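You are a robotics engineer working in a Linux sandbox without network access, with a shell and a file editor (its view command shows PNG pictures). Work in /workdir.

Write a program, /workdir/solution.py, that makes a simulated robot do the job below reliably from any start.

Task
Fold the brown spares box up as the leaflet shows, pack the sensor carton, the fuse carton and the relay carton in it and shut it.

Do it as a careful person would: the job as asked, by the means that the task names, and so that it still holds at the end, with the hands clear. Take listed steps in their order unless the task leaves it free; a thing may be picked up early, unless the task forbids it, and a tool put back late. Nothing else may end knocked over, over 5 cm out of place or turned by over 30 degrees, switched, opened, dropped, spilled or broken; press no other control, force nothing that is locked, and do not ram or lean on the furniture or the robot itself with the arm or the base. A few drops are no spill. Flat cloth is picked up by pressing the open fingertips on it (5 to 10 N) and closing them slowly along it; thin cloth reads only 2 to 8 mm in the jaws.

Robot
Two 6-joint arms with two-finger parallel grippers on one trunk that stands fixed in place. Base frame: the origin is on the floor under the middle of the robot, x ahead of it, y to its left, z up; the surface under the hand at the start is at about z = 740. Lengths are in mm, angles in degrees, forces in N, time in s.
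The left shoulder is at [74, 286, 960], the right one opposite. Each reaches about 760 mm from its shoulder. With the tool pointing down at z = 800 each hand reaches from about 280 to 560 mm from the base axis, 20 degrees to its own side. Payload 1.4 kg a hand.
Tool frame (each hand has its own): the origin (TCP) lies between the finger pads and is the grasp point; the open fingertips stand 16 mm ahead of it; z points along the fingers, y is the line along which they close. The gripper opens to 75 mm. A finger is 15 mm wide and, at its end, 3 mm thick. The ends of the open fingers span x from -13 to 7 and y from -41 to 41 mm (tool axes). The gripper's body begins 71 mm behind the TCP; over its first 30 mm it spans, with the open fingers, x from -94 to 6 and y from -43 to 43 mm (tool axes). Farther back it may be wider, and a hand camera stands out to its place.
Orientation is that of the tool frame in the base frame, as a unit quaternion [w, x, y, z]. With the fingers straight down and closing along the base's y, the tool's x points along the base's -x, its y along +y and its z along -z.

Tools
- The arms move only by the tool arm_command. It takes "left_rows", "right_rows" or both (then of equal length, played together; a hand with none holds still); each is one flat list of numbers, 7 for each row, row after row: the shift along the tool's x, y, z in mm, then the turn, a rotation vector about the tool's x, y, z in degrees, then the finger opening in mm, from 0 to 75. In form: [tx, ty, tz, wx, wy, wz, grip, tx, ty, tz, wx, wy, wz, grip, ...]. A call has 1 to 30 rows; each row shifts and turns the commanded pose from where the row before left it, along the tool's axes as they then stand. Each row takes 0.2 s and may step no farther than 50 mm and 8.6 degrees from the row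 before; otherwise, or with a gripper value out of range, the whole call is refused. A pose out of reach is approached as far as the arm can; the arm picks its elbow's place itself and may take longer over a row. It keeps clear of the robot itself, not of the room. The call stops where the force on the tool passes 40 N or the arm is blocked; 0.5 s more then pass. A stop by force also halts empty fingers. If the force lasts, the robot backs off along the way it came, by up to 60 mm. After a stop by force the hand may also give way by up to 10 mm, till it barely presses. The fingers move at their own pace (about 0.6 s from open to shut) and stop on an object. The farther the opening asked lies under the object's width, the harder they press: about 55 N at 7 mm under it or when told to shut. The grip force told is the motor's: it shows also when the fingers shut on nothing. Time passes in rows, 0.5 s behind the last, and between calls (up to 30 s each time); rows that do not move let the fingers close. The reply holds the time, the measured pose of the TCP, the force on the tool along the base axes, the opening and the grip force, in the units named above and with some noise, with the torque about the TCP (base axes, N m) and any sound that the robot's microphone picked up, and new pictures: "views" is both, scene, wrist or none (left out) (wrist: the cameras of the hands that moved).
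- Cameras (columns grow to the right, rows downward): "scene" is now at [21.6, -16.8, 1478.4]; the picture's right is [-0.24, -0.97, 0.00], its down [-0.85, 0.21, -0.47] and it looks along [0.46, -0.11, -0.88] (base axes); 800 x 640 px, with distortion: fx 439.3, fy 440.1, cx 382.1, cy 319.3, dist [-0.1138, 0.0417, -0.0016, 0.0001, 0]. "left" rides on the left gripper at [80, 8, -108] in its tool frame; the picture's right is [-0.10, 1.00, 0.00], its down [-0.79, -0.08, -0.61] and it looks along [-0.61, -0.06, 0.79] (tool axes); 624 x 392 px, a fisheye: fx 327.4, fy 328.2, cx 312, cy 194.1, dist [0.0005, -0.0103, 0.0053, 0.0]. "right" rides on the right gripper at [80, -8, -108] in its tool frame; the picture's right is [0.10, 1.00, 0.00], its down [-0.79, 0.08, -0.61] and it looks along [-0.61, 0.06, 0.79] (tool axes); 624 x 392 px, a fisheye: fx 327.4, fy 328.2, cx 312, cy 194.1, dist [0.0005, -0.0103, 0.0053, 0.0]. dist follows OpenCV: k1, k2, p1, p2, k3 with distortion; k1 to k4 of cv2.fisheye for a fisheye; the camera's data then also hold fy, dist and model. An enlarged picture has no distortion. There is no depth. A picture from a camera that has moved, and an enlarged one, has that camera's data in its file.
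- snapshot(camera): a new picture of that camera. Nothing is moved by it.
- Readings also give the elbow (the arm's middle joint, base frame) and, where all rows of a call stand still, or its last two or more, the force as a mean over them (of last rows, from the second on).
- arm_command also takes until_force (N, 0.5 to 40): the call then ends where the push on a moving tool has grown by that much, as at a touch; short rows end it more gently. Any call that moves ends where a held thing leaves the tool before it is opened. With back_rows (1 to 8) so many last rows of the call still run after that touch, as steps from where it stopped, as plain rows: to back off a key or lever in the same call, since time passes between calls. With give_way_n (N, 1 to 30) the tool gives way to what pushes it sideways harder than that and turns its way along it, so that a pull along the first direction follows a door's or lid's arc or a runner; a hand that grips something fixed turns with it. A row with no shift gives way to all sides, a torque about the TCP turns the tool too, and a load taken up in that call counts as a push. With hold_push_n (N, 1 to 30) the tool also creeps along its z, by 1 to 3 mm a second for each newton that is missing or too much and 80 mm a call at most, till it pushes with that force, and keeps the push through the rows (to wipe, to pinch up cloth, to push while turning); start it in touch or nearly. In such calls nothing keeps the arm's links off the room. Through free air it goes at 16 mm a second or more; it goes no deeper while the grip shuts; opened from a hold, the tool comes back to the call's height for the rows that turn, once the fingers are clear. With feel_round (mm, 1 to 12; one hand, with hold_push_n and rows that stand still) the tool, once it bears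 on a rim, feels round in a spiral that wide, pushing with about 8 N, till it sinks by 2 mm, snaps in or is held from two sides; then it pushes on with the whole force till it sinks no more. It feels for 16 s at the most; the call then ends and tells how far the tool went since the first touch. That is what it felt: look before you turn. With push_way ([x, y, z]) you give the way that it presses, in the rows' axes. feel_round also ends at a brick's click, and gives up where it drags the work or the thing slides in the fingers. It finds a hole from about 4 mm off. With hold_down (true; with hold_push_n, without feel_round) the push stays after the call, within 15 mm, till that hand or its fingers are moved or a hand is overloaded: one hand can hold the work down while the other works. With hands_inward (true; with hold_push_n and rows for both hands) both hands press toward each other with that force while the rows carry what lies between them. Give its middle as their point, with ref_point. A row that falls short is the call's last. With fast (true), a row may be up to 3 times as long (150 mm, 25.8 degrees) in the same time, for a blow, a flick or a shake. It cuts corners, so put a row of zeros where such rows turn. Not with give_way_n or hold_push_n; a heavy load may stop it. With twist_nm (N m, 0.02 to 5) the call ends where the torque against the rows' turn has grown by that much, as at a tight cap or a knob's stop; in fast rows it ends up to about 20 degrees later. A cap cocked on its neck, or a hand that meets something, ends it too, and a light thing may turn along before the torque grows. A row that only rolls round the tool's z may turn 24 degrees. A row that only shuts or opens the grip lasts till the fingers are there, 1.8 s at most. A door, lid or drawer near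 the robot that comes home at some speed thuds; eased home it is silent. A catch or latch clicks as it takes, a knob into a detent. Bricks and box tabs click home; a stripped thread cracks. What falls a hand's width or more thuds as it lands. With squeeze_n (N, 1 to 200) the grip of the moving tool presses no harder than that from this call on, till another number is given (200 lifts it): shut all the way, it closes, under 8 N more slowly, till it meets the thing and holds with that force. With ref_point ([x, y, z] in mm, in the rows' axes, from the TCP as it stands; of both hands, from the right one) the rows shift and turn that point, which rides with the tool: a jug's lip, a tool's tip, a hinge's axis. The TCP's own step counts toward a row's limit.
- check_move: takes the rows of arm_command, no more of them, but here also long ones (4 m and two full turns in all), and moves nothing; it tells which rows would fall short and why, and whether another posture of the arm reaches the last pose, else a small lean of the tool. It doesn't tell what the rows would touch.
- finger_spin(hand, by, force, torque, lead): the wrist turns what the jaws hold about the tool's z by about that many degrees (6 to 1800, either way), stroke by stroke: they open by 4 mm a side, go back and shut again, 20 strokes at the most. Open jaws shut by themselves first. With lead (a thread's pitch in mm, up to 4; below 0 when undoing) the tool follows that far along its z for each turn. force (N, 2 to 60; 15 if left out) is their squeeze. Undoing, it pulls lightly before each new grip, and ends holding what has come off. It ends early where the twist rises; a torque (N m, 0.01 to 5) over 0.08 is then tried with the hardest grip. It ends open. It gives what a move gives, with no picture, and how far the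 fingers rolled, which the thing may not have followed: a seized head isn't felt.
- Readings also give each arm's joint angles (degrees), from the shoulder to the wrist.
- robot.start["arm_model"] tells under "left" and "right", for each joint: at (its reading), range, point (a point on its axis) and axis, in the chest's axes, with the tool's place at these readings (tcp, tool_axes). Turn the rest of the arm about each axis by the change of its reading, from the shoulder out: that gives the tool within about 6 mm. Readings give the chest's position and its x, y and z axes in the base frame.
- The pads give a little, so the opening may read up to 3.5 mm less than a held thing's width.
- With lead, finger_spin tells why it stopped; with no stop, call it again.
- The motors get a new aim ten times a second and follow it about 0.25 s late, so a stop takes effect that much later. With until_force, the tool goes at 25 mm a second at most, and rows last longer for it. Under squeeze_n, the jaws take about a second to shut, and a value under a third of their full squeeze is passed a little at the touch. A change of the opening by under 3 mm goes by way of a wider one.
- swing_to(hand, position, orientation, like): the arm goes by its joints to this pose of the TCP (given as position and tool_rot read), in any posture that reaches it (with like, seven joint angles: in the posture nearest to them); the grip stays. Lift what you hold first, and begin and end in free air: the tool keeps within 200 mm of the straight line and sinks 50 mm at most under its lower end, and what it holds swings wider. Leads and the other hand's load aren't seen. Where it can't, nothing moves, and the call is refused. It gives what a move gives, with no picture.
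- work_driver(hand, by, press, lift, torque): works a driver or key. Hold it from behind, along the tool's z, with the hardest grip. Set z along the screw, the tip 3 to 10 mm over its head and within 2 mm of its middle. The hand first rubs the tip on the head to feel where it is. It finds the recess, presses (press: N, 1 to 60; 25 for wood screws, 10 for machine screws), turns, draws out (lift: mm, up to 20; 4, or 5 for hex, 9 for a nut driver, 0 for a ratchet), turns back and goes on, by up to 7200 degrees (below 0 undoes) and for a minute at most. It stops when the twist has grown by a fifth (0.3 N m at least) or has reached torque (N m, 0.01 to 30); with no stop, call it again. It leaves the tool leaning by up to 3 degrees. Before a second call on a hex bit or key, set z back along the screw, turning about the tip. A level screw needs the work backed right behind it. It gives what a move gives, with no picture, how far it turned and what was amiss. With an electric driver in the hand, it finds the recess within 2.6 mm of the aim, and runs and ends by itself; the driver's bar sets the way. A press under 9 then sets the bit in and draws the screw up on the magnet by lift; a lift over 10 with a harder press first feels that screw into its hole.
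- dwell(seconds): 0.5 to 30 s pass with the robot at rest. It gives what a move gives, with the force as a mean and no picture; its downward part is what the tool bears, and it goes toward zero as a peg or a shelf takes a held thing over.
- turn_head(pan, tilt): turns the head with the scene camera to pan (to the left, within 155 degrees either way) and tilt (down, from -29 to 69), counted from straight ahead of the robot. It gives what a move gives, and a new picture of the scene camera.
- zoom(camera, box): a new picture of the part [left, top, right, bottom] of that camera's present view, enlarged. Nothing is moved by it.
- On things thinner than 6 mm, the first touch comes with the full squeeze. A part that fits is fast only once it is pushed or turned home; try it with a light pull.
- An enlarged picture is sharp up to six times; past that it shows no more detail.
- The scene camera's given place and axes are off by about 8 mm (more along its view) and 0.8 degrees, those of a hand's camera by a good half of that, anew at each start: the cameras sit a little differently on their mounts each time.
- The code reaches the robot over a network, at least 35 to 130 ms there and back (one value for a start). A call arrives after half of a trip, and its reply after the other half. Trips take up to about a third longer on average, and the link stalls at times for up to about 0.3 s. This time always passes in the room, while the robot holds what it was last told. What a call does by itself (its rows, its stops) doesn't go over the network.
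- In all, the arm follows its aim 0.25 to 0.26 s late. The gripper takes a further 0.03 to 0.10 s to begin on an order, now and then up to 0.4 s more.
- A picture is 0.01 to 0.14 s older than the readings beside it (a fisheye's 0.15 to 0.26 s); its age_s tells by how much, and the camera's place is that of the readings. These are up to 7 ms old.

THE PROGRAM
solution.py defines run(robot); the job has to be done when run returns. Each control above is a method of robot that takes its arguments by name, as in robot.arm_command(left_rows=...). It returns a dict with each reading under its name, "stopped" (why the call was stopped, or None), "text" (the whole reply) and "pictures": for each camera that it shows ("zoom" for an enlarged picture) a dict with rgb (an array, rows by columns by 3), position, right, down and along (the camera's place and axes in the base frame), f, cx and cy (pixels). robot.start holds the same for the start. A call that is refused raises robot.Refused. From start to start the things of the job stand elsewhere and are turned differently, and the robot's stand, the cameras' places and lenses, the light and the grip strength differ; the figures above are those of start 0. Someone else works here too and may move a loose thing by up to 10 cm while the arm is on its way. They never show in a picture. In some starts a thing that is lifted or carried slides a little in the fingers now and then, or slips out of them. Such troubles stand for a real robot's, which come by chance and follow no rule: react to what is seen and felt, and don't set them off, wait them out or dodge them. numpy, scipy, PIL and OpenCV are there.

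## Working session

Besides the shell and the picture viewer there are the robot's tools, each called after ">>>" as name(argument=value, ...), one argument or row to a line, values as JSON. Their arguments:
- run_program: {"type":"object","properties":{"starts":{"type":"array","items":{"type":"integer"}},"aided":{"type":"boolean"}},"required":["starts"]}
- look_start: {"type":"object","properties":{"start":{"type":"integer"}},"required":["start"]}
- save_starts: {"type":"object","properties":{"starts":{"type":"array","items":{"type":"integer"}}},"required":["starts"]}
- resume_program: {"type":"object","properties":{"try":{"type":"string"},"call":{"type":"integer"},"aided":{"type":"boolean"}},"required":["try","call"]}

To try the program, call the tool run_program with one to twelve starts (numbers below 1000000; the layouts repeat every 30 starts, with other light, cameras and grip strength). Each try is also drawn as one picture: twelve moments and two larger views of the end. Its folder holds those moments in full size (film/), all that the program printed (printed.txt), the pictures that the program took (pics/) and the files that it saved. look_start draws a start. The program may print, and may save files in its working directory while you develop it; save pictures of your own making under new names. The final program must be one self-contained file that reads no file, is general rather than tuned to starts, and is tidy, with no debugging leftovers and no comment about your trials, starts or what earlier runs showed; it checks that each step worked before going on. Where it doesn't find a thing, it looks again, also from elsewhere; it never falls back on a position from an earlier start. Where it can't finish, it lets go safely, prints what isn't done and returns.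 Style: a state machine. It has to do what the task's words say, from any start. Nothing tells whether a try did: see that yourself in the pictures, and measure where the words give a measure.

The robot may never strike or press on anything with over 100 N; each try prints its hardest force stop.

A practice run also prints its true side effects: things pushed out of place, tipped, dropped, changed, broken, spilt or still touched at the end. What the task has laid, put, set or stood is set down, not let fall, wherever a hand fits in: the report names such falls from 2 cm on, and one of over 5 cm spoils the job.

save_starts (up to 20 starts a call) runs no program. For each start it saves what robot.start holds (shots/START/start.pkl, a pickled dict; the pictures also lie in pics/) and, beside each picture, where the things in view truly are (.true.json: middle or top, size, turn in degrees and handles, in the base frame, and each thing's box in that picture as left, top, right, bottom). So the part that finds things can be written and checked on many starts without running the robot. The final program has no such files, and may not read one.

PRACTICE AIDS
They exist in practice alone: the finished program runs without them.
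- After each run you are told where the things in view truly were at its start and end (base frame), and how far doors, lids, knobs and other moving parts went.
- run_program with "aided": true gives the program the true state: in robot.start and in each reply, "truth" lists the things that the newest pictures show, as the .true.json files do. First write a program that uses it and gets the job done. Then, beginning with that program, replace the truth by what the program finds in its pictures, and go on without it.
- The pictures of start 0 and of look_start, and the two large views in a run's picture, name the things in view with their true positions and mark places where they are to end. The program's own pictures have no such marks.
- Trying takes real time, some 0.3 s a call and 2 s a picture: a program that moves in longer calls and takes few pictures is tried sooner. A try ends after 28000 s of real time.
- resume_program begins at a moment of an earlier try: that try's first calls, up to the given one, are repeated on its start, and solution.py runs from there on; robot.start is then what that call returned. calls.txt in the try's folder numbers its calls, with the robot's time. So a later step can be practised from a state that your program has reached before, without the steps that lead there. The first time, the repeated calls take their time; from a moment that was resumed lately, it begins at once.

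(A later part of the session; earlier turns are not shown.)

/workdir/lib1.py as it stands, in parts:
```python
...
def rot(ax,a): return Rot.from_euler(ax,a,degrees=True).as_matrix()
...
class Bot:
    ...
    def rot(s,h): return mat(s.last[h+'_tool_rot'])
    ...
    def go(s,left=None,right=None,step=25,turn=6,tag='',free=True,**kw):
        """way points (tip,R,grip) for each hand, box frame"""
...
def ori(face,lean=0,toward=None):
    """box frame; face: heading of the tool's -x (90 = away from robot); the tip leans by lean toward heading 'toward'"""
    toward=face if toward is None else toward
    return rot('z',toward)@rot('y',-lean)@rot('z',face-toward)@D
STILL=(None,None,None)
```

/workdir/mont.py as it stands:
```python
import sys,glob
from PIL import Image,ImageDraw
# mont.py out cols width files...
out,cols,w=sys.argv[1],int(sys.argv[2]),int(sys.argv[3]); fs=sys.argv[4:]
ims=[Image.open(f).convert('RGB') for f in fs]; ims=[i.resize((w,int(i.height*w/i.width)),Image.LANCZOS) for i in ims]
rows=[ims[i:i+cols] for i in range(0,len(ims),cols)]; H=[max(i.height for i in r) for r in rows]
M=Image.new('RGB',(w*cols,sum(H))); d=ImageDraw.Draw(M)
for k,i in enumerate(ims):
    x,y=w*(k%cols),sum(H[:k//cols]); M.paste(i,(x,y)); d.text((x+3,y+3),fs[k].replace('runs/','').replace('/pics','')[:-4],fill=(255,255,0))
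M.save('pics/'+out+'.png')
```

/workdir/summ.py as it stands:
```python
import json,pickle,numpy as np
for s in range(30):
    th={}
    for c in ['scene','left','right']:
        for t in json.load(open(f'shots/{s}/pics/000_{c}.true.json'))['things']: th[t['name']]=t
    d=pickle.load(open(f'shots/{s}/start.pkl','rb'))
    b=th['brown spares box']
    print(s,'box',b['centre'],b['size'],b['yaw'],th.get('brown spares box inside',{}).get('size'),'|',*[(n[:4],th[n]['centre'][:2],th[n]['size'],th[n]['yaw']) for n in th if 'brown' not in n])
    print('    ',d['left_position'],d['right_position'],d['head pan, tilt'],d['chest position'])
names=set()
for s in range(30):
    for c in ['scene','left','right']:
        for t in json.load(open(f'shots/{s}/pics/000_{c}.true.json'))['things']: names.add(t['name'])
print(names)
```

View /workdir/start0/pics/000_scene.png

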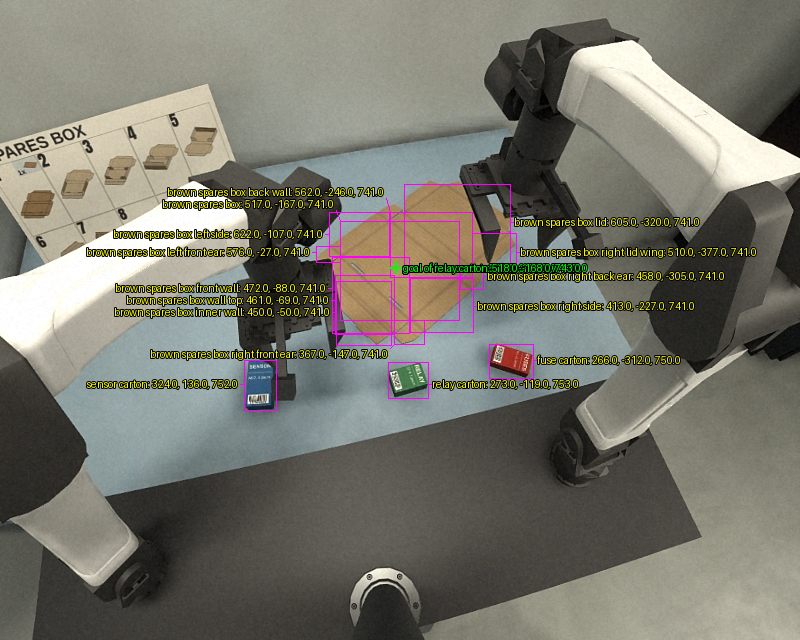

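```bash
cd /workdir && python3 summ.py && ls shots/23 shots/23/pics && python3 -c "
import json
for t in json.load(open('shots/23/pics/000_scene.true.json')) if isinstance(json.load(open('shots/23/pics/000_scene.true.json')),list) else json.load(open('shots/23/pics/000_scene.true.json'))['things']: print(t)
" | cut -c1-420
```

```text
0 box [517.0, -167.0, 741.0] [203.0, 143.0, 3.0] -150.0 [176.0, 106.0] | ('sens', [324.0, 136.0], [45.0, 85.0, 24.0], -100.0) ('fuse', [266.0, -312.0], [40.0, 70.0, 20.0], 147.0) ('rela', [273.0, -119.0], [42.0, 60.0, 26.0], -177.0)
     [271.0, 37.9, 953.1] [325.9, -270.3, 1017.8] [-14.0, 61.7] [0.3, 0.1, 960.2]
1 box [480.0, 37.0, 741.0] [203.0, 143.0, 3.0] -160.0 [176.0, 106.0] | ('sens', [236.0, 205.0], [45.0, 85.0, 24.0], 82.0) ('fuse', [241.0, -112.0], [40.0, 70.0, 20.0], -40.0) ('rela', [406.0, -276.0], [42.0, 60.0, 26.0], 171.0)
     [309.7, 130.4, 951.4] [300.3, -143.2, 999.5] [5.7, 63.2] [-0.1, -0.3, 960.0]
2 box [403.0, -2.0, 741.0] [203.0, 143.0, 3.0] 2.0 [176.0, 106.0] | ('sens', [341.0, 378.0], [45.0, 85.0, 24.0], -14.0) ('fuse', [317.0, -222.0], [40.0, 70.0, 20.0], 34.0) ('rela', [570.0, -187.0], [42.0, 60.0, 26.0], -65.0)
     [348.6, 183.9, 952.0] [309.9, -116.7, 952.3] [9.2, 62.0] [0.0, -0.0, 960.1]
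3 box [367.0, 5.0, 741.0] [203.0, 143.0, 3.0] -126.0 [176.0, 106.0] | ('sens', [398.0, 265.0], [45.0, 85.0, 24.0], -33.0) ('fuse', [215.0, -248.0], [40.0, 70.0, 20.0], 79.0) ('rela', [275.0, -179.0], [42.0, 60.0, 26.0], 83.0)
     [254.2, 100.8, 1016.3] [296.9, -152.4, 999.4] [-6.1, 61.3] [0.2, 0.2, 960.3]
4 box [411.0, -106.0, 741.0] [203.0, 143.0, 3.0] -68.0 [176.0, 106.0] | ('sens', [547.0, 278.0], [45.0, 85.0, 24.0], -57.0) ('fuse', [379.0, -341.0], [40.0, 70.0, 20.0], 105.0) ('rela', [487.0, -400.0], [42.0, 60.0, 26.0], 125.0)
     [269.9, 42.1, 953.1] [294.7, -261.7, 950.7] [-5.6, 61.5] [-0.0, -0.1, 959.8]
5 box [416.0, -90.0, 741.0] [203.0, 143.0, 3.0] -98.0 [176.0, 106.0] | ('sens', [332.0, 180.0], [45.0, 85.0, 24.0], -178.0) ('fuse', [456.0, -465.0], [40.0, 70.0, 20.0], -34.0) ('rela', [484.0, -305.0], [42.0, 60.0, 26.0], 138.0)
     [273.0, 9.2, 953.8] [283.5, -318.9, 950.4] [-9.6, 61.6] [-0.0, 0.3, 960.0]
6 box [388.0, 169.0, 741.0] [203.0, 143.0, 3.0] -123.0 [176.0, 106.0] | ('sens', [499.0, 467.0], [45.0, 85.0, 24.0], -175.0) ('fuse', [275.0, -61.0], [40.0, 70.0, 20.0], 16.0) ('rela', [418.0, -193.0], [42.0, 60.0, 26.0], 19.0)
     [327.1, 268.4, 1022.7] [268.9, -28.5, 980.5] [17.5, 62.6] [-0.1, 0.2, 960.1]
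7 box [454.0, -24.0, 741.0] [203.0, 143.0, 3.0] -105.0 [176.0, 106.0] | ('sens', [556.0, 353.0], [45.0, 85.0, 24.0], 93.0) ('fuse', [316.0, -247.0], [40.0, 70.0, 20.0], -93.0) ('rela', [499.0, -289.0], [42.0, 60.0, 26.0], -19.0)
     [323.2, 91.2, 952.1] [352.9, -235.4, 952.0] [1.0, 61.4] [-0.0, -0.0, 959.8]
8 box [470.0, -125.0, 741.0] [203.0, 143.0, 3.0] -124.0 [176.0, 106.0] | ('sens', [250.0, 122.0], [45.0, 85.0, 24.0], -170.0) ('fuse', [269.0, -208.0], [40.0, 70.0, 20.0], 63.0) ('rela', [415.0, -357.0], [42.0, 60.0, 26.0], 130.0)
     [269.3, 46.7, 976.7] [279.7, -278.6, 1019.7] [-6.7, 61.3] [-0.1, -0.2, 960.1]
9 box [382.0, -9.0, 741.0] [203.0, 143.0, 3.0] -100.0 [176.0, 106.0] | ('sens', [440.0, 360.0], [45.0, 85.0, 24.0], -113.0) ('fuse', [457.0, -315.0], [40.0, 70.0, 20.0], -175.0) ('rela', [311.0, -227.0], [42.0, 60.0, 26.0], 16.0)
     [323.3, 75.9, 951.7] [284.2, -174.0, 1021.3] [4.4, 63.7] [-0.1, 0.1, 960.0]
10 box [468.0, -1.0, 741.0] [203.0, 143.0, 3.0] 99.0 [176.0, 106.0] | ('sens', [363.0, 292.0], [45.0, 85.0, 24.0], -50.0) ('fuse', [691.0, -123.0], [40.0, 70.0, 20.0], 164.0) ('rela', [591.0, -241.0], [42.0, 60.0, 26.0], 159.0)
     [311.9, 123.1, 990.7] [307.2, -130.2, 952.2] [2.1, 57.0] [0.1, 0.2, 960.0]
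11 box [390.0, 86.0, 741.0] [203.0, 143.0, 3.0] -112.0 [176.0, 106.0] | ('sens', [274.0, 386.0], [45.0, 85.0, 24.0], 165.0) ('fuse', [317.0, -132.0], [40.0, 70.0, 20.0], -161.0) ('rela', [444.0, -100.0], [42.0, 60.0, 26.0], -93.0)
     [320.8, 233.3, 998.2] [259.2, -77.3, 1013.2] [17.7, 64.3] [0.1, 0.0, 960.0]
12 box [470.0, 123.0, 741.0] [203.0, 143.0, 3.0] -108.0 [176.0, 106.0] | ('sens', [376.0, 368.0], [45.0, 85.0, 24.0], -40.0) ('fuse', [466.0, -108.0], [40.0, 70.0, 20.0], 29.0) ('rela', [610.0, -134.0], [42.0, 60.0, 26.0], -172.0)
     [350.7, 182.6, 951.8] [287.0, -425.7, 950.1] [22.2, 68.2] [-0.0, 0.1, 960.2]
13 box [342.0, 37.0, 741.0] [203.0, 143.0, 3.0] -112.0 [176.0, 106.0] | ('sens', [415.0, 300.0], [45.0, 85.0, 24.0], -85.0) ('fuse', [324.0, -243.0], [40.0, 70.0, 20.0], 96.0) ('rela', [446.0, -262.0], [42.0, 60.0, 26.0], -41.0)
     [300.5, 148.6, 1000.0] [286.6, -169.0, 1000.7] [-2.3, 64.7] [-0.1, -0.2, 959.8]
14 box [446.0, -124.0, 741.0] [203.0, 143.0, 3.0] -121.0 [176.0, 106.0] | ('sens', [210.0, 111.0], [45.0, 85.0, 24.0], 157.0) ('fuse', [212.0, -181.0], [40.0, 70.0, 20.0], -153.0) ('rela', [322.0, -339.0], [42.0, 60.0, 26.0], -50.0)
     [272.1, 29.9, 953.1] [260.0, -295.9, 1014.0] [-18.8, 62.9] [0.1, 0.0, 960.0]
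15 box [402.0, -108.0, 741.0] [203.0, 143.0, 3.0] -97.0 [176.0, 106.0] | ('sens', [477.0, 306.0], [45.0, 85.0, 24.0], 137.0) ('fuse', [332.0, -350.0], [40.0, 70.0, 20.0], 82.0) ('rela', [401.0, -439.0], [42.0, 60.0, 26.0], 15.0)
     [270.7, 37.7, 999.3] [298.7, -257.1, 1025.9] [-5.2, 61.7] [-0.2, 0.0, 960.1]
16 box [475.0, 15.0, 741.0] [203.0, 143.0, 3.0] -121.0 [176.0, 106.0] | ('sens', [606.0, 254.0], [45.0, 85.0, 24.0], 37.0) ('fuse', [461.0, -290.0], [40.0, 70.0, 20.0], 14.0) ('rela', [567.0, -298.0], [42.0, 60.0, 26.0], -83.0)
     [316.5, 108.7, 952.2] [303.5, -548.0, 953.4] [1.1, 58.9] [-0.1, 0.1, 959.9]
17 box [494.0, 83.0, 741.0] [203.0, 143.0, 3.0] -149.0 [176.0, 106.0] | ('sens', [460.0, 322.0], [45.0, 85.0, 24.0], -95.0) ('fuse', [363.0, -401.0], [40.0, 70.0, 20.0], 89.0) ('rela', [370.0, -315.0], [42.0, 60.0, 26.0], -111.0)
     [318.3, 107.8, 952.1] [353.0, -172.9, 952.0] [-2.0, 59.1] [-0.0, 0.1, 960.1]
18 box [342.0, 58.0, 741.0] [203.0, 143.0, 3.0] -103.0 [176.0, 106.0] | ('sens', [393.0, 324.0], [45.0, 85.0, 24.0], -164.0) ('fuse', [347.0, -202.0], [40.0, 70.0, 20.0], 0.0) ('rela', [465.0, -166.0], [42.0, 60.0, 26.0], -155.0)
     [307.0, 126.3, 977.6] [264.9, -71.7, 979.0] [2.3, 64.4] [-0.1, 0.0, 960.0]
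19 box [454.0, 45.0, 741.0] [203.0, 143.0, 3.0] -31.0 [176.0, 106.0] | ('sens', [431.0, 356.0], [45.0, 85.0, 24.0], 45.0) ('fuse', [653.0, -144.0], [40.0, 70.0, 20.0], -12.0) ('rela', [626.0, -285.0], [42.0, 60.0, 26.0], 134.0)
     [313.8, 113.4, 987.8] [329.6, -517.0, 953.1] [2.7, 59.1] [-0.1, -0.1, 959.9]
20 box [345.0, -8.0, 741.0] [203.0, 143.0, 3.0] -107.0 [176.0, 106.0] | ('sens', [334.0, 229.0], [45.0, 85.0, 24.0], 56.0) ('fuse', [482.0, -248.0], [40.0, 70.0, 20.0], 1.0) ('rela', [254.0, -273.0], [42.0, 60.0, 26.0], -5.0)
     [264.5, 61.3, 1000.2] [351.1, -177.3, 951.4] [-11.2, 64.2] [0.1, -0.0, 960.1]
21 box [500.0, -33.0, 741.0] [203.0, 143.0, 3.0] 94.0 [176.0, 106.0] | ('sens', [404.0, 172.0], [45.0, 85.0, 24.0], -83.0) ('fuse', [357.0, -262.0], [40.0, 70.0, 20.0], 71.0) ('rela', [618.0, -259.0], [42.0, 60.0, 26.0], 4.0)
     [258.4, 86.5, 996.5] [313.2, -238.3, 951.4] [-8.9, 57.6] [0.2, -0.1, 959.8]
22 box [422.0, 72.0, 741.0] [203.0, 143.0, 3.0] -108.0 [176.0, 106.0] | ('sens', [483.0, 393.0], [45.0, 85.0, 24.0], 16.0) ('fuse', [307.0, -204.0], [40.0, 70.0, 20.0], -4.0) ('rela', [405.0, -175.0], [42.0, 60.0, 26.0], 81.0)
     [338.0, 205.8, 951.8] [308.7, -123.1, 952.0] [11.7, 62.4] [0.2, -0.1, 960.1]
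23 box [462.0, -41.0, 741.0] [203.0, 143.0, 3.0] -90.0 [176.0, 106.0] | ('sens', [438.0, 192.0], [45.0, 85.0, 24.0], -120.0) ('fuse', [521.0, -279.0], [40.0, 70.0, 20.0], 178.0) ('rela', [432.0, -390.0], [42.0, 60.0, 26.0], 48.0)
     [269.3, 48.5, 951.2] [221.0, -508.3, 972.9] [3.5, 68.0] [-0.0, 0.0, 960.0]
24 box [450.0, 46.0, 741.0] [203.0, 143.0, 3.0] -85.0 [176.0, 106.0] | ('sens', [472.0, 306.0], [45.0, 85.0, 24.0], -164.0) ('fuse', [414.0, -258.0], [40.0, 70.0, 20.0], -25.0) ('rela', [582.0, -165.0], [42.0, 60.0, 26.0], -21.0)
     [313.2, 111.6, 952.8] [298.5, -145.0, 1007.3] [6.7, 59.9] [-0.1, -0.3, 960.1]
25 box [368.0, 140.0, 741.0] [203.0, 143.0, 3.0] -128.0 [176.0, 106.0] | ('sens', [451.0, 339.0], [45.0, 85.0, 24.0], -100.0) ('fuse', [378.0, -231.0], [40.0, 70.0, 20.0], 107.0) ('rela', [494.0, -189.0], [42.0, 60.0, 26.0], 19.0)
     [342.4, 194.5, 951.4] [282.7, -433.6, 971.8] [-5.1, 65.4] [-0.0, -0.0, 960.1]
26 box [447.0, 65.0, 741.0] [203.0, 143.0, 3.0] -90.0 [176.0, 106.0] | ('sens', [587.0, 365.0], [45.0, 85.0, 24.0], -167.0) ('fuse', [517.0, -192.0], [40.0, 70.0, 20.0], 70.0) ('rela', [412.0, -191.0], [42.0, 60.0, 26.0], -111.0)
     [344.5, 194.7, 973.8] [272.6, -449.1, 1006.3] [17.8, 65.0] [-0.0, 0.1, 960.0]
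27 box [336.0, 51.0, 741.0] [203.0, 143.0, 3.0] -76.0 [176.0, 106.0] | ('sens', [435.0, 256.0], [45.0, 85.0, 24.0], -15.0) ('fuse', [317.0, -216.0], [40.0, 70.0, 20.0], 12.0) ('rela', [465.0, -239.0], [42.0, 60.0, 26.0], -84.0)
     [382.2, 198.0, 952.5] [302.8, -136.4, 1013.8] [8.0, 60.0] [-0.1, 0.1, 960.1]
28 box [374.0, 166.0, 741.0] [203.0, 143.0, 3.0] -99.0 [176.0, 106.0] | ('sens', [493.0, 371.0], [45.0, 85.0, 24.0], 65.0) ('fuse', [532.0, -59.0], [40.0, 70.0, 20.0], -78.0) ('rela', [409.0, -263.0], [42.0, 60.0, 26.0], -54.0)
     [336.2, 259.8, 1009.9] [266.2, -56.6, 1005.2] [8.2, 60.8] [0.0, 0.1, 960.0]
29 box [464.0, -144.0, 741.0] [203.0, 143.0, 3.0] 94.0 [176.0, 106.0] | ('sens', [406.0, 298.0], [45.0, 85.0, 24.0], -38.0) ('fuse', [568.0, -375.0], [40.0, 70.0, 20.0], -152.0) ('rela', [366.0, -336.0], [42.0, 60.0, 26.0], -66.0)
     [271.4, 34.6, 981.5] [313.0, -239.0, 951.5] [-0.9, 61.3] [0.0, 0.2, 960.0]
{'brown spares box inner wall', 'brown spares box back wall', 'brown spares box left front ear', 'brown spares box right back ear', 'sensor carton', 'fuse carton', 'brown spares box left back ear', 'brown spares box lid flap', 'brown spares box inside', 'brown spares box', 'brown spares box right side', 'relay carton', 'brown spares box front wall', 'brown spares box right front ear', 'brown spares box right lid wing', 'brown spares box left side', 'brown spares box left lid wing', 'brown spares box wall top', 'brown spares box lid'}
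shots/23:
pics
start.pkl

shots/23/pics:
000_left.json
000_left.png
000_left.true.json
000_right.json
000_right.png
000_right.true.json
000_scene.json
000_scene.png
000_scene.true.json
{'name': 'brown spares box', 'centre': [462.0, -41.0, 741.0], 'size': [203.0, 143.0, 3.0], 'yaw': -90.0, 'tilt': 0, 'foot_top_z': [740.0, 743.0], 'box': [369, 238, 454, 290]}
{'name': 'sensor carton', 'centre': [438.0, 192.0, 752.0], 'size': [45.0, 85.0, 24.0], 'yaw': -120.0, 'tilt': 0, 'foot_top_z': [740.0, 764.0], 'box': [297, 246, 325, 283]}
{'name': 'brown spares box inside', 'top': [463.0, -41.0, 743.0], 'size': [176.0, 106.0], 'yaw': -90.0}
{'name': 'fuse carton', 'centre': [521.0, -279.0, 750.0], 'size': [40.0, 70.0, 20.0], 'yaw': 178.0, 'tilt': 0, 'foot_top_z': [740.0, 760.0], 'box': [490, 237, 521, 256]}
{'name': 'relay carton', 'centre': [432.0, -390.0, 753.0], 'size': [42.0, 60.0, 26.0], 'yaw': 48.0, 'tilt': 0, 'foot_top_z': [740.0, 766.0], 'box': [539, 265, 570, 295]}
{'name': 'brown spares box left front ear', 'centre': [370.0, 79.0, 741.0], 'handles': [[352.0, 71.0, 741.0]], 'moves': 'turns', 'axis': [0.0, 1.0, 0.0], 'pivot': [393.0, 80.0, 741.0], 'now': 0.0, 'shut_open': [90.0, 0.0], 'box': [352, 284, 368, 304]}
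{'name': 'brown spares box inner wall', 'centre': [327.0, -42.0, 741.0], 'handles': [[316.0, -42.0, 741.0]], 'moves': 'turns', 'axis': [0.0, 1.0, 0.0], 'pivot': [345.0, -42.0, 741.0], 'now': 0.0, 'shut_open': [90.0, 0.0], 'box': [369, 303, 453, 323]}
{'name': 'brown spares box wall top', 'centre': [349.0, -42.0, 741.0], 'moves': 'turns', 'axis': [0.0, 1.0, 0.0], 'pivot': [352.0, -41.0, 741.0], 'now': -0.0, 'shut_open': [90.0, 0.0], 'box': [369, 301, 453, 308]}
{'name': 'brown spares box front wall', 'centre': [371.0, -41.0, 741.0], 'moves': 'turns', 'axis': [0.0, 1.0, 0.0], 'pivot': [390.0, -41.0, 741.0], 'now': -0.0, 'shut_open': [90.0, 0.0], 'box': [367, 287, 455, 306]}
{'name': 'brown spares box left side', 'centre': [461.0, 80.0, 741.0], 'moves': 'turns', 'axis': [1.0, 0.0, 0.0], 'pivot': [461.0, 60.0, 741.0], 'now': 0.0, 'shut_open': [90.0, 0.0], 'box': [355, 274, 369, 286]}
{'name': 'brown spares box right front ear', 'centre': [370.0, -162.0, 741.0], 'handles': [[353.0, -158.0, 741.0]], 'moves': 'turns', 'axis': [0.0, 1.0, 0.0], 'pivot': [394.0, -163.0, 741.0], 'now': 0.0, 'shut_open': [90.0, 0.0], 'box': [455, 290, 469, 309]}
{'name': 'brown spares box left back ear', 'centre': [551.0, 79.0, 741.0], 'handles': [[567.0, 72.0, 741.0]], 'moves': 'turns', 'axis': [0.0, -1.0, 0.0], 'pivot': [530.0, 80.0, 741.0], 'now': 0.0, 'shut_open': [90.0, 0.0]}
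{'name': 'brown spares box right side', 'centre': [462.0, -162.0, 741.0], 'moves': 'turns', 'axis': [-1.0, 0.0, 0.0], 'pivot': [462.0, -143.0, 741.0], 'now': 0.0, 'shut_open': [90.0, 0.0], 'box': [452, 241, 469, 291]}
{'name': 'brown spares box back wall', 'centre': [552.0, -41.0, 741.0], 'moves': 'turns', 'axis': [0.0, -1.0, 0.0], 'pivot': [533.0, -41.0, 741.0], 'now': -0.0, 'shut_open': [90.0, 0.0], 'box': [406, 226, 452, 240]}
{'name': 'brown spares box right back ear', 'centre': [552.0, -161.0, 741.0], 'handles': [[568.0, -157.0, 741.0]], 'moves': 'turns', 'axis': [0.0, -1.0, 0.0], 'pivot': [530.0, -162.0, 741.0], 'now': 0.0, 'shut_open': [90.0, 0.0], 'box': [453, 227, 466, 242]}
{'name': 'brown spares box left lid wing', 'centre': [640.0, 70.0, 741.0], 'handles': [[648.0, 78.0, 741.0]], 'moves': 'turns', 'axis': [1.0, 0.0, 0.0], 'pivot': [638.0, 56.0, 741.0], 'now': 0.0, 'shut_open': [90.0, 0.0]}
```

```bash
cd /workdir && ls runs/018_start23 runs/018_start23/pics runs/018_start23/film; cat runs/018_start23/printed.txt | tail -30; ls pics
```

```text
runs/018_start23:
calls.txt
film
film.png
pics
printed.txt
solution.py

runs/018_start23/film:
00_0s.png
01_0s.png
02_6s.png
03_6s.png
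04_6s.png
05_13s.png
06_13s.png
07_19s.png
08_19s.png
09_19s.png
10_19s.png
11_19s.png

runs/018_start23/pics:
000_left.json
000_left.png
000_right.json
000_right.png
000_scene.json
000_scene.png
002_right.json
002_right.png
004_right.json
004_right.png
005_right.json
005_right.png
006_right.json
006_right.png
007_right.json
007_right.png
008_right.json
008_right.png
010_right.json
010_right.png
011_right.json
011_right.png
012_right.json
012_right.png
013_right.json
013_right.png
014_right.json
014_right.png
016_zoom.json
016_zoom.png
3 roll   t7.3 r tip [111.9   1.3   1.6] err [-0.1  1.3 -0.7] F [ 0.9 -4.5 14.4] g 68.8
       box [462.0, -41.0, 741.0] -90.0 tilt 0
4 roll   t8.5 r tip [114.3   1.1   0.6] err [ 2.3  1.1 -1.9] F [ 2.7 -4.1 12.4] g 62.0
       box [462.0, -41.0, 741.0] -90.0 tilt 0
5 roll   t9.7 r tip [113.    0.8   2.1] err [ 1.   0.8 -1.9] F [ 4.2 -4.2 12.1] g 57.5
       RS=3 box [462.0, -42.0, 741.0] -90.0 tilt 0
6 roll   t10.9 r tip [113.5   1.1   3.9] err [ 1.5  1.1 -1.3] F [ 3.6 -4.1 12.8] g 52.4
       box [462.0, -41.0, 741.0] -90.0 tilt 0
7 arc    t12.5 r tip [106.6   1.5   5.5] err [-5.   1.5 -2.1] F [ 2.3 -3.6 13.3] g 31.6
       box [462.0, -44.0, 741.0] -90.0 tilt 0
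8 arc    t14.3 r tip [106.8   2.    8.6] err [-4.2  2.  -1.7] F [ 2.6 -3.2 12.2] g 30.6
       box [462.0, -45.0, 741.0] -90.0 tilt 0
9 arc    t15.6 r tip [106.1   2.4  10.8] err [-4.   2.4 -2. ] F [ 3.3 -4.4 12.4] g 30.4
       box [462.0, -45.0, 741.0] -90.0 tilt 0
   ! right hand out of reach, approached as far as the arm can: row 1 (row 1: the arm would meet the other arm; short by 3.0 mm and 4.0 degrees)
10 arc    t16.4 r tip [106.3   2.3  10.9] err [-2.2  2.3 -5.2] F [ 2.6 -4.4 12.7] g 30.6
       box [462.0, -45.0, 741.0] -90.0 tilt 0
   LIMIT right [ 29.3  83.   23.4  91.2 -28.3  33.8]
   LIMIT right [ 30.2  88.3  13.8  98.  -30.5  35.7]
   LIMIT right [ 30.7  88.7  13.8  99.2 -32.   37. ]
   LIMIT right [ 31.2  89.2  13.8 100.5 -33.3  38.4]
   ! right hand out of reach, approached as far as the arm can: row 2 (row 2: the arm would meet the other arm; short by 4.0 mm and 3.0 degrees)
11 arc    t17.4 r tip [106.3   2.3  10.9] err [ 0.4  2.3 -8.9] F [ 3.  -3.6 12.8] g 30.4
       box [461.0, -45.0, 741.0] -90.0 tilt 0
   LIMIT right [ 31.2  89.2  13.8 100.5 -33.3  38.4]
   LIMIT right [ 31.2  89.2  13.8 100.5 -33.3  38.4]
   LIMIT right [ 31.2  89.2  13.8 100.5 -33.3  38.4]
12 open   t19.0 r tip [123.7   0.5  20.9] err [17.8  0.5  1. ] F [ 1.6  2.3 15.2] g 74.4
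       box [461.0, -45.0, 741.0] -90.0 tilt 0
       box [461.0, -45.0, 741.0] -90.0 tilt 0
a.png
leaf.png
m0.png
m12.png
m18.png
m24.png
m6.png
rect.png
```

View /workdir/pics/leaf.png

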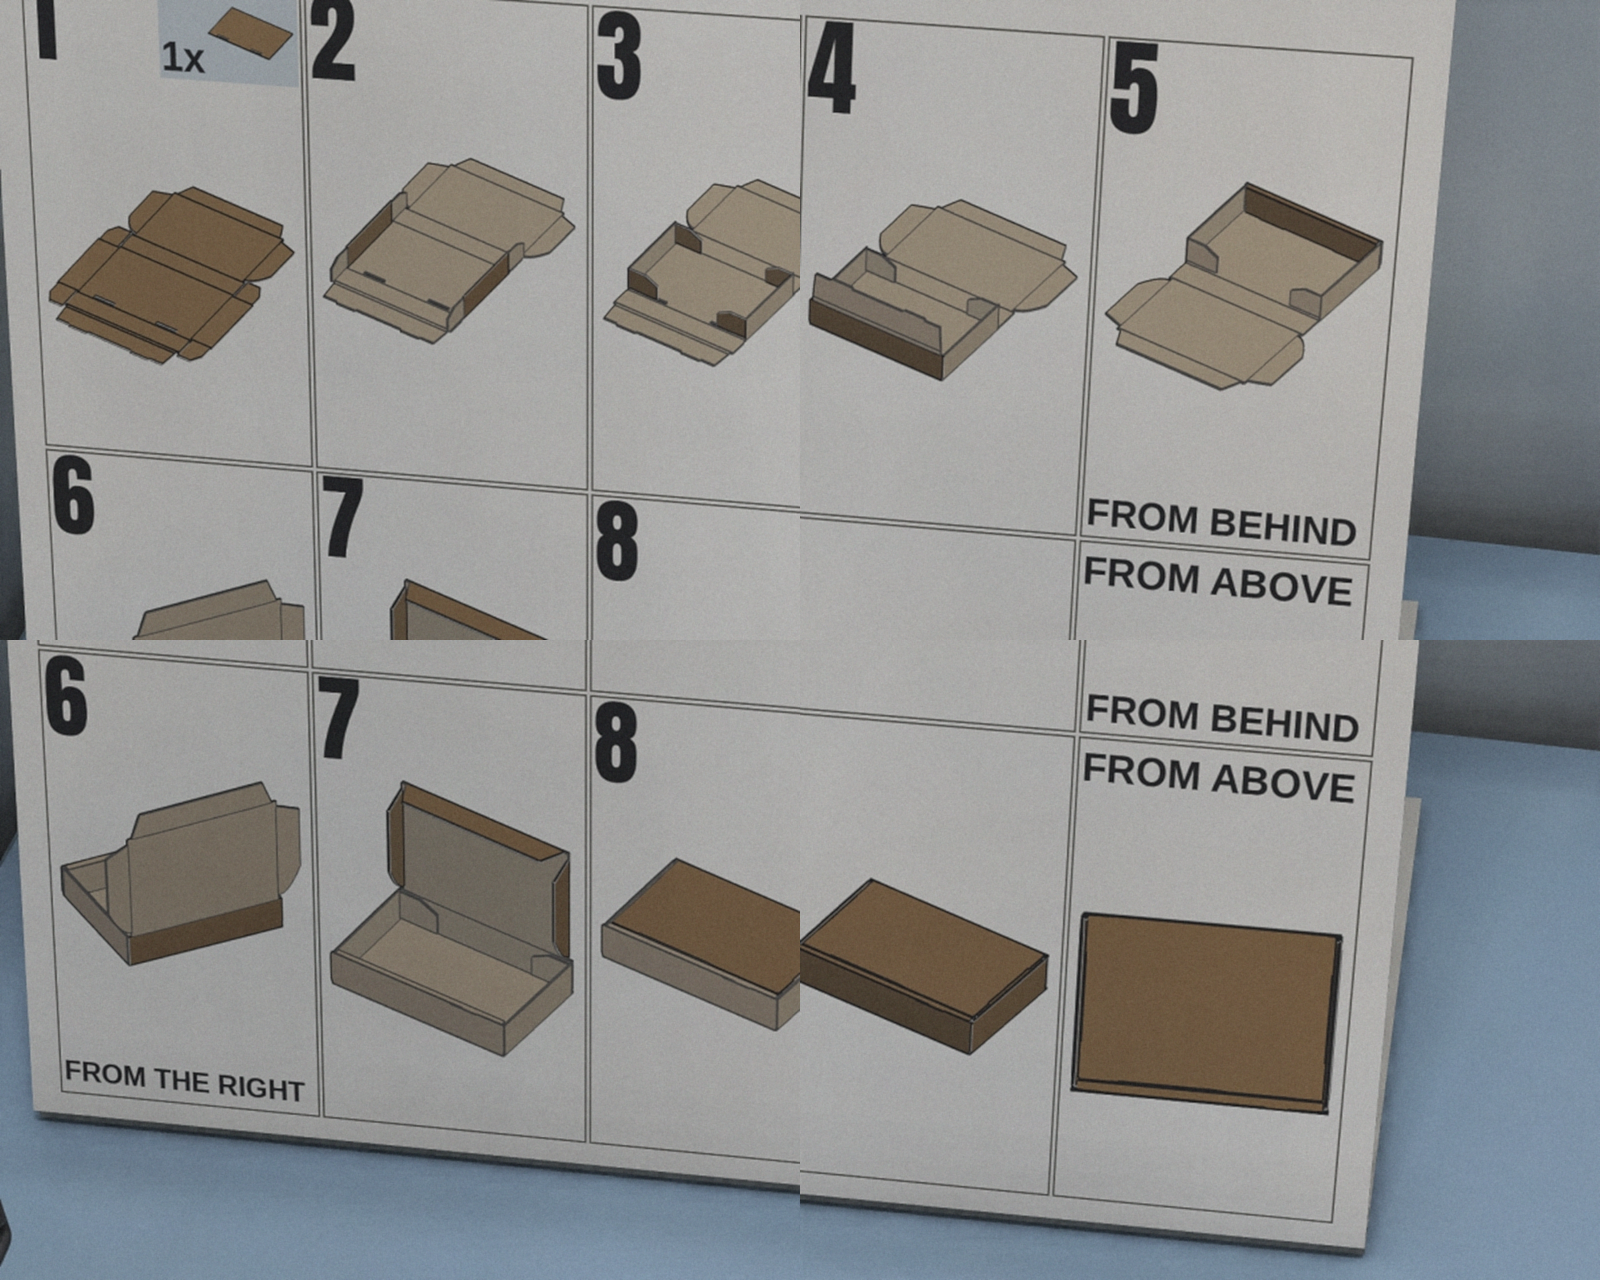

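View /workdir/pics/a.png

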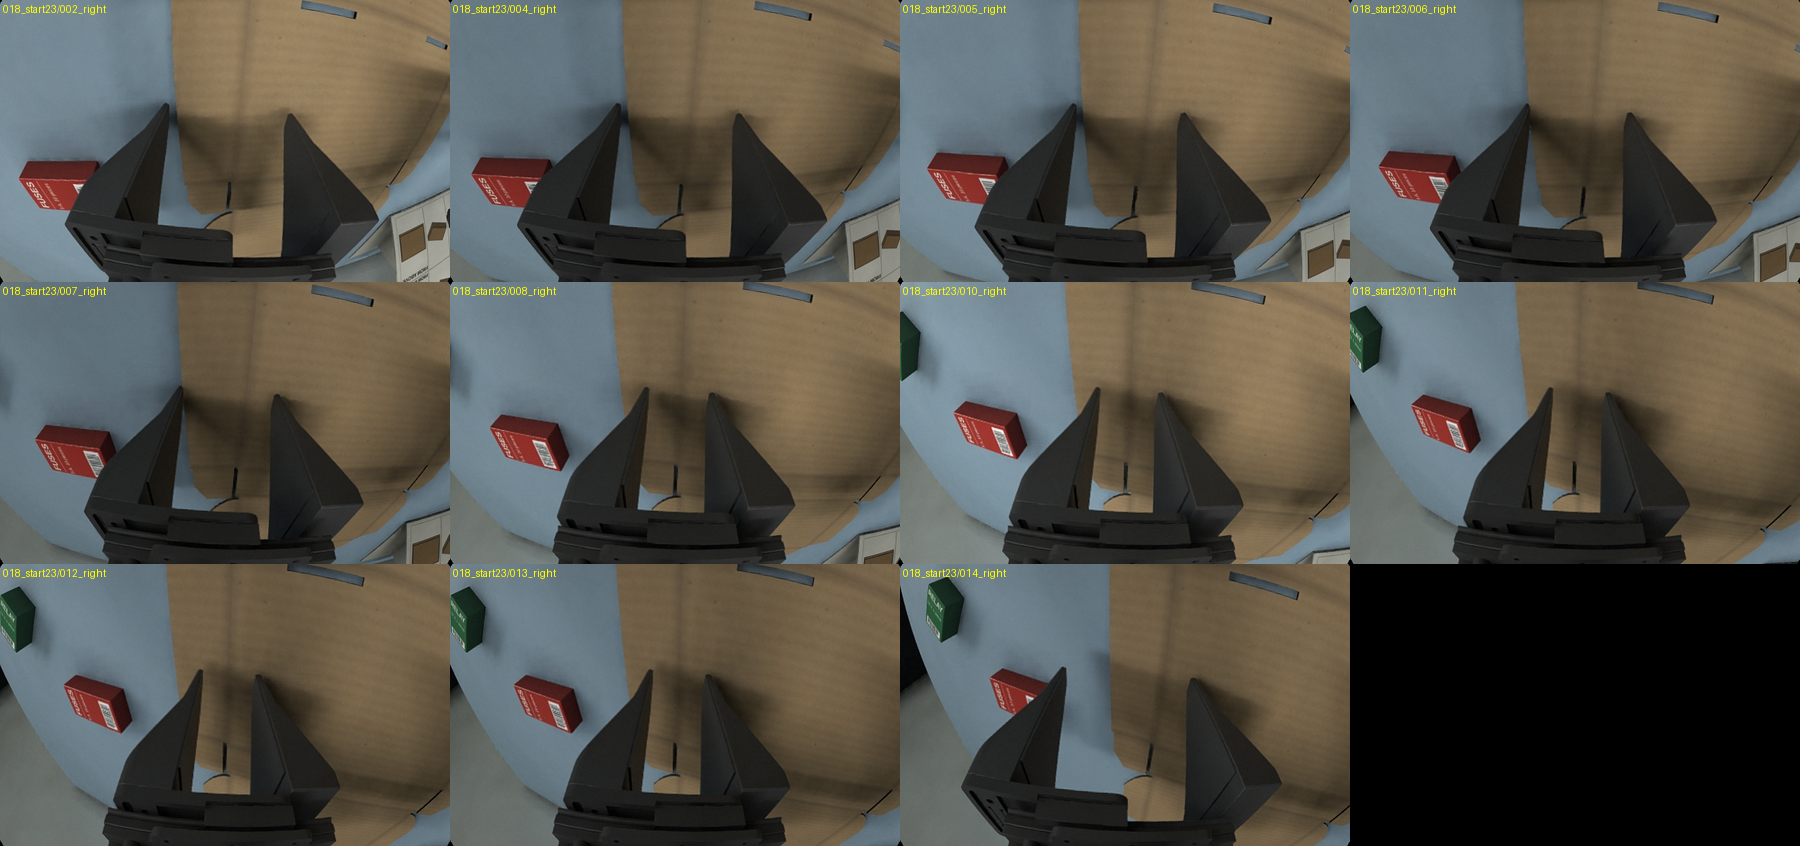

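View /workdir/pics/rect.png

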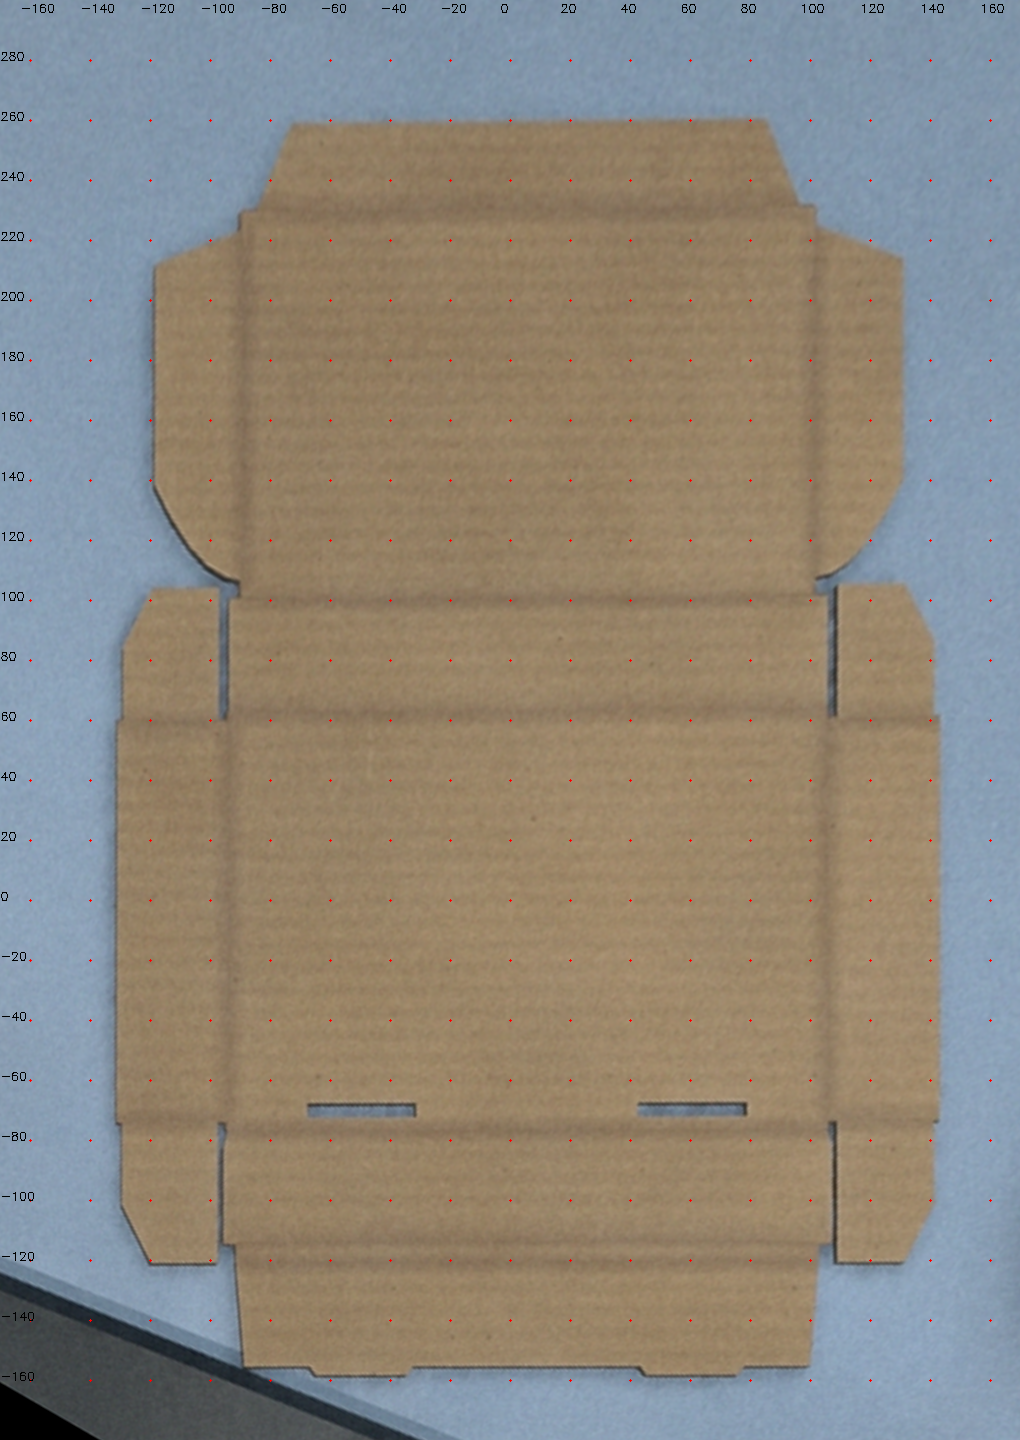

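```bash
cd /workdir && python3 mont.py a 3 660 shots/9/pics/000_scene.png shots/21/pics/000_scene.png shots/27/pics/000_scene.png shots/20/pics/000_scene.png shots/18/pics/000_scene.png shots/13/pics/000_scene.png; cat cam.py; cat geo.py
```

```text
import numpy as np,cv2
def project(c,P):
    d=np.asarray(P,float)-c['position']; X,Y,Z=d@c['right'],d@c['down'],d@c['along']
    m=c.get('model'); k=c.get('dist')
    if m=='fisheye':
        r=np.hypot(X,Y)+1e-9; t=np.arctan2(r,Z); t2=t*t; s=t*(1+t2*(k[0]+t2*(k[1]+t2*(k[2]+t2*k[3]))))/r; x,y=X*s,Y*s
    else:
        x,y=X/Z,Y/Z
        if m:
            r2=x*x+y*y; s=1+r2*(k[0]+r2*(k[1]+r2*k[4])); x,y=x*s+2*k[2]*x*y+k[3]*(r2+2*x*x),y*s+k[2]*(r2+2*y*y)+2*k[3]*x*y
    return np.stack([c['cx']+c['f']*x,c['cy']+c.get('fy',c['f'])*y],-1)
import json,pickle,numpy as np,cv2
from collections import defaultdict
acc=defaultdict(list)
for s in range(30):
    th={}
    for c in ['scene','left','right']:
        for t in json.load(open(f'shots/{s}/pics/000_{c}.true.json'))['things']: th[t['name']]=t
    b=th['brown spares box']; a=np.radians(b['yaw']); R=np.array([[np.cos(a),-np.sin(a),0],[np.sin(a),np.cos(a),0],[0,0,1]])
    for n,t in th.items():
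        if 'brown' not in n: continue
        for k in ['centre','pivot','top']:
            if k in t: acc[n,k].append(R.T@(np.array(t[k])-b['centre']))
        if 'handles' in t: acc[n,'h'].append(R.T@(np.array(t['handles'][0])-b['centre']))
        if 'axis' in t: acc[n,'axis'].append(R.T@np.array(t['axis']))
for k in sorted(acc): print(k,np.round(np.mean(acc[k],0),1),len(acc[k]))
r=pickle.load(open('runs/004_start4/z.pkl','rb')); p=r['pictures']['zoom']
a=np.radians(-68); R=np.array([[np.cos(a),-np.sin(a),0],[np.sin(a),np.cos(a),0],[0,0,1]])
S=3
X,Y=np.meshgrid(np.arange(-170,170,1/S),np.arange(300,-180,-1/S))
P=np.stack([X,Y,0*X],-1)@R.T+[411,-106,743]-p['position']
u=p['cx']+p['f']*(P@p['right'])/(P@p['along']); v=p['cy']+p['f']*(P@p['down'])/(P@p['along'])
im=cv2.remap(p['rgb'],u.astype('f4'),v.astype('f4'),cv2.INTER_CUBIC)
for x in range(-160,170,20):
    cv2.putText(im,str(x),((x+170)*S-10,12),0,.4,(0,0,0)); 
    for y in range(-160,300,20): cv2.circle(im,((x+170)*S,(300-y)*S),1,(255,0,0),-1)
for y in range(-160,300,20): cv2.putText(im,str(y),(0,(300-y)*S),0,.4,(0,0,0))
cv2.imwrite('pics/rect.png',im[...,::-1])
```

View /workdir/pics/a.png

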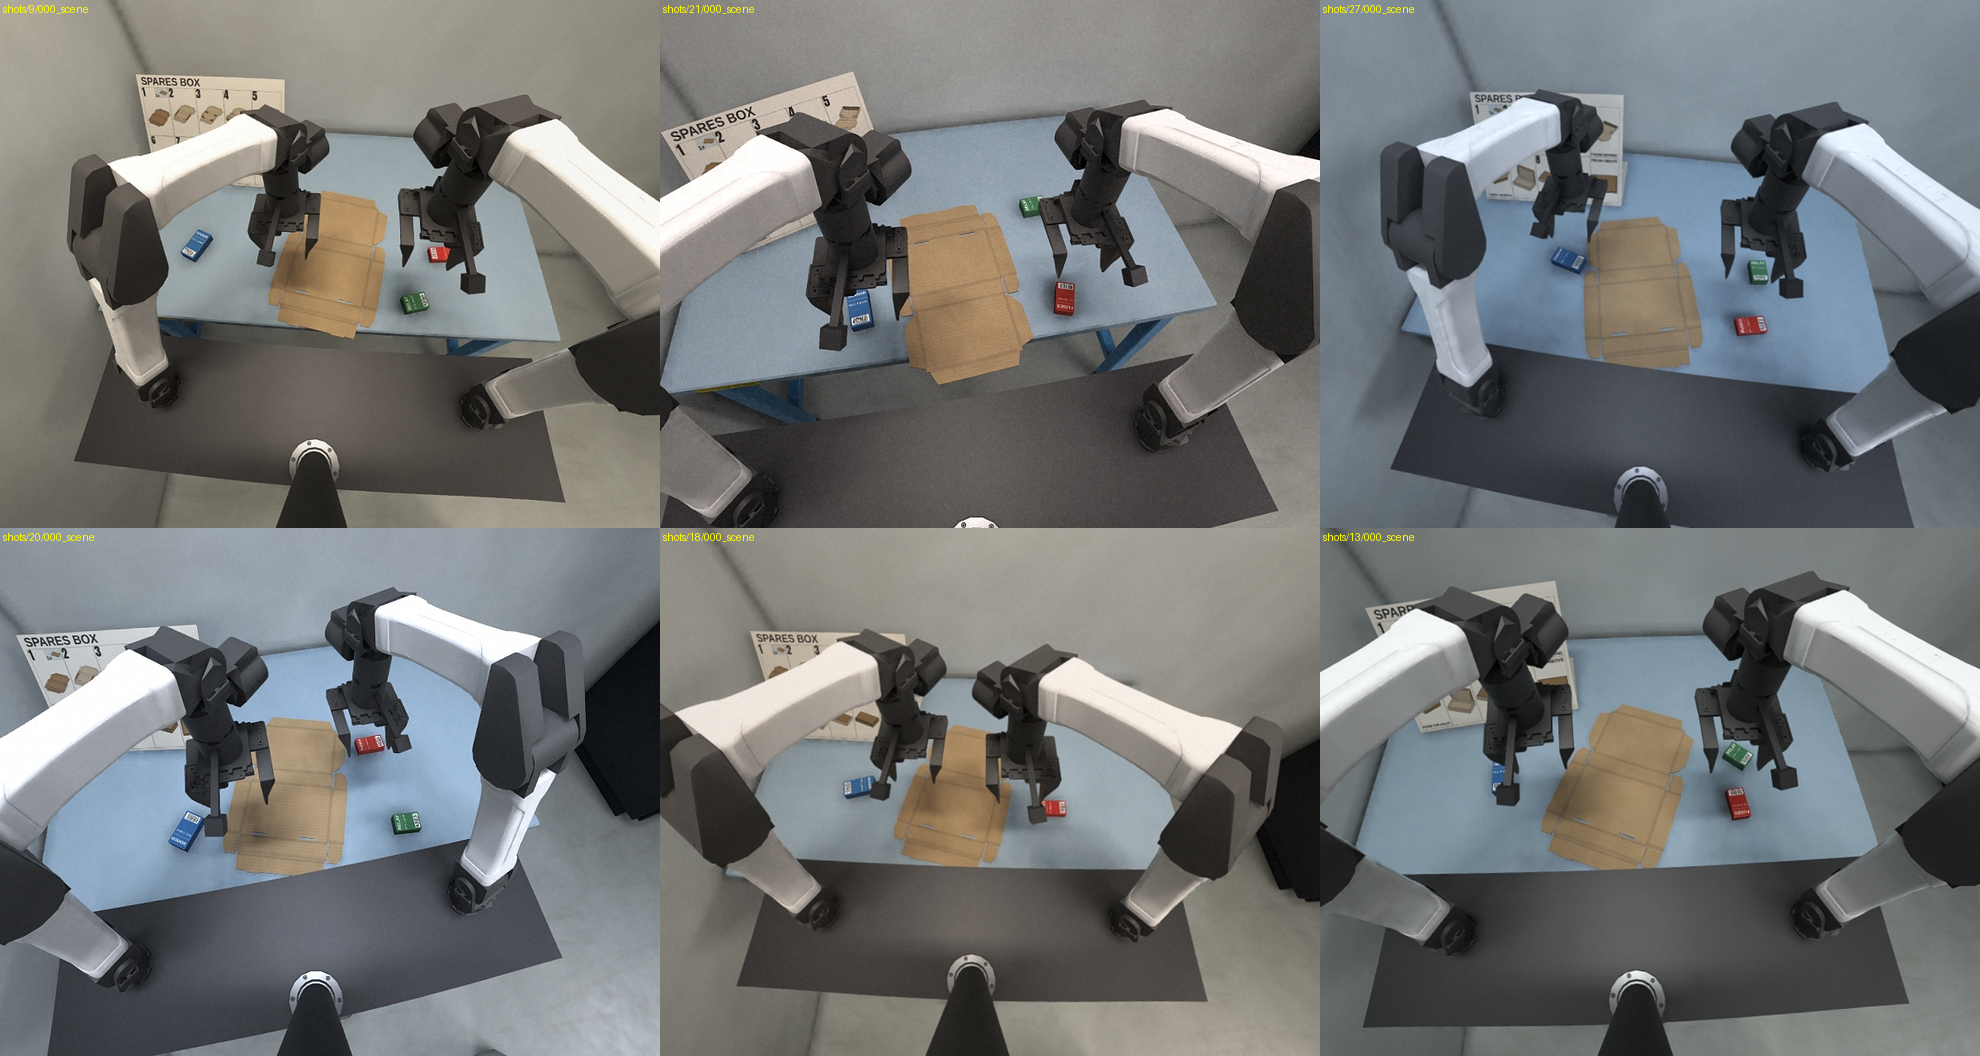

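```bash
cd /workdir && cat > e4.py <<'E'
def run(robot):
    b=Bot(robot); b.BR=b.BR@rot('z',180)
    R=ori(90,45,180); H=ori(20,30)
    b.go(left=([20,-135,40],H,0),right=([150,-212,60],R,0),tag='over')
    b.go(left=[([20,-135,2],H,0),([20,-135,3],H,0,[0,0,-16])],right=([145,-212,-10],R,0),tag='dn',step=10,views='wrist')
    def w(a,r=20):
        a=np.radians(a); return ([97+r*np.cos(a)+3*np.sin(a),-212+min(35,max(0,np.degrees(a)-20)),1.5+r*np.sin(a)-3*np.cos(a)],R,0)
    b.go(right=[([120,-212,-10],R,0),w(0)],step=6,tag='under',views='wrist')
    a0=0
    for top,back in ((30,30),(60,60),(90,25),(120,40),(150,60),(185,70)):
        b.go(right=[w(a) for a in np.linspace(a0,top,8)],tag=f'to{top}',views='wrist')
        if back!=top:
            b.go(right=[w(a) for a in np.linspace(top,back,6)]+[w(back,45)],tag=f'back',views='wrist')
            b.go(right=[w(back)],tag=None)
        a0=back
    b.go(right=[w(back,50)],tag='free',views='wrist')
    for i in range(2):
        robot.dwell(seconds=15); b.go(right=[STILL],tag='wait',views='wrist')
E
cat lib1.py e4.py > solution.py
```

```text
(no output)
```

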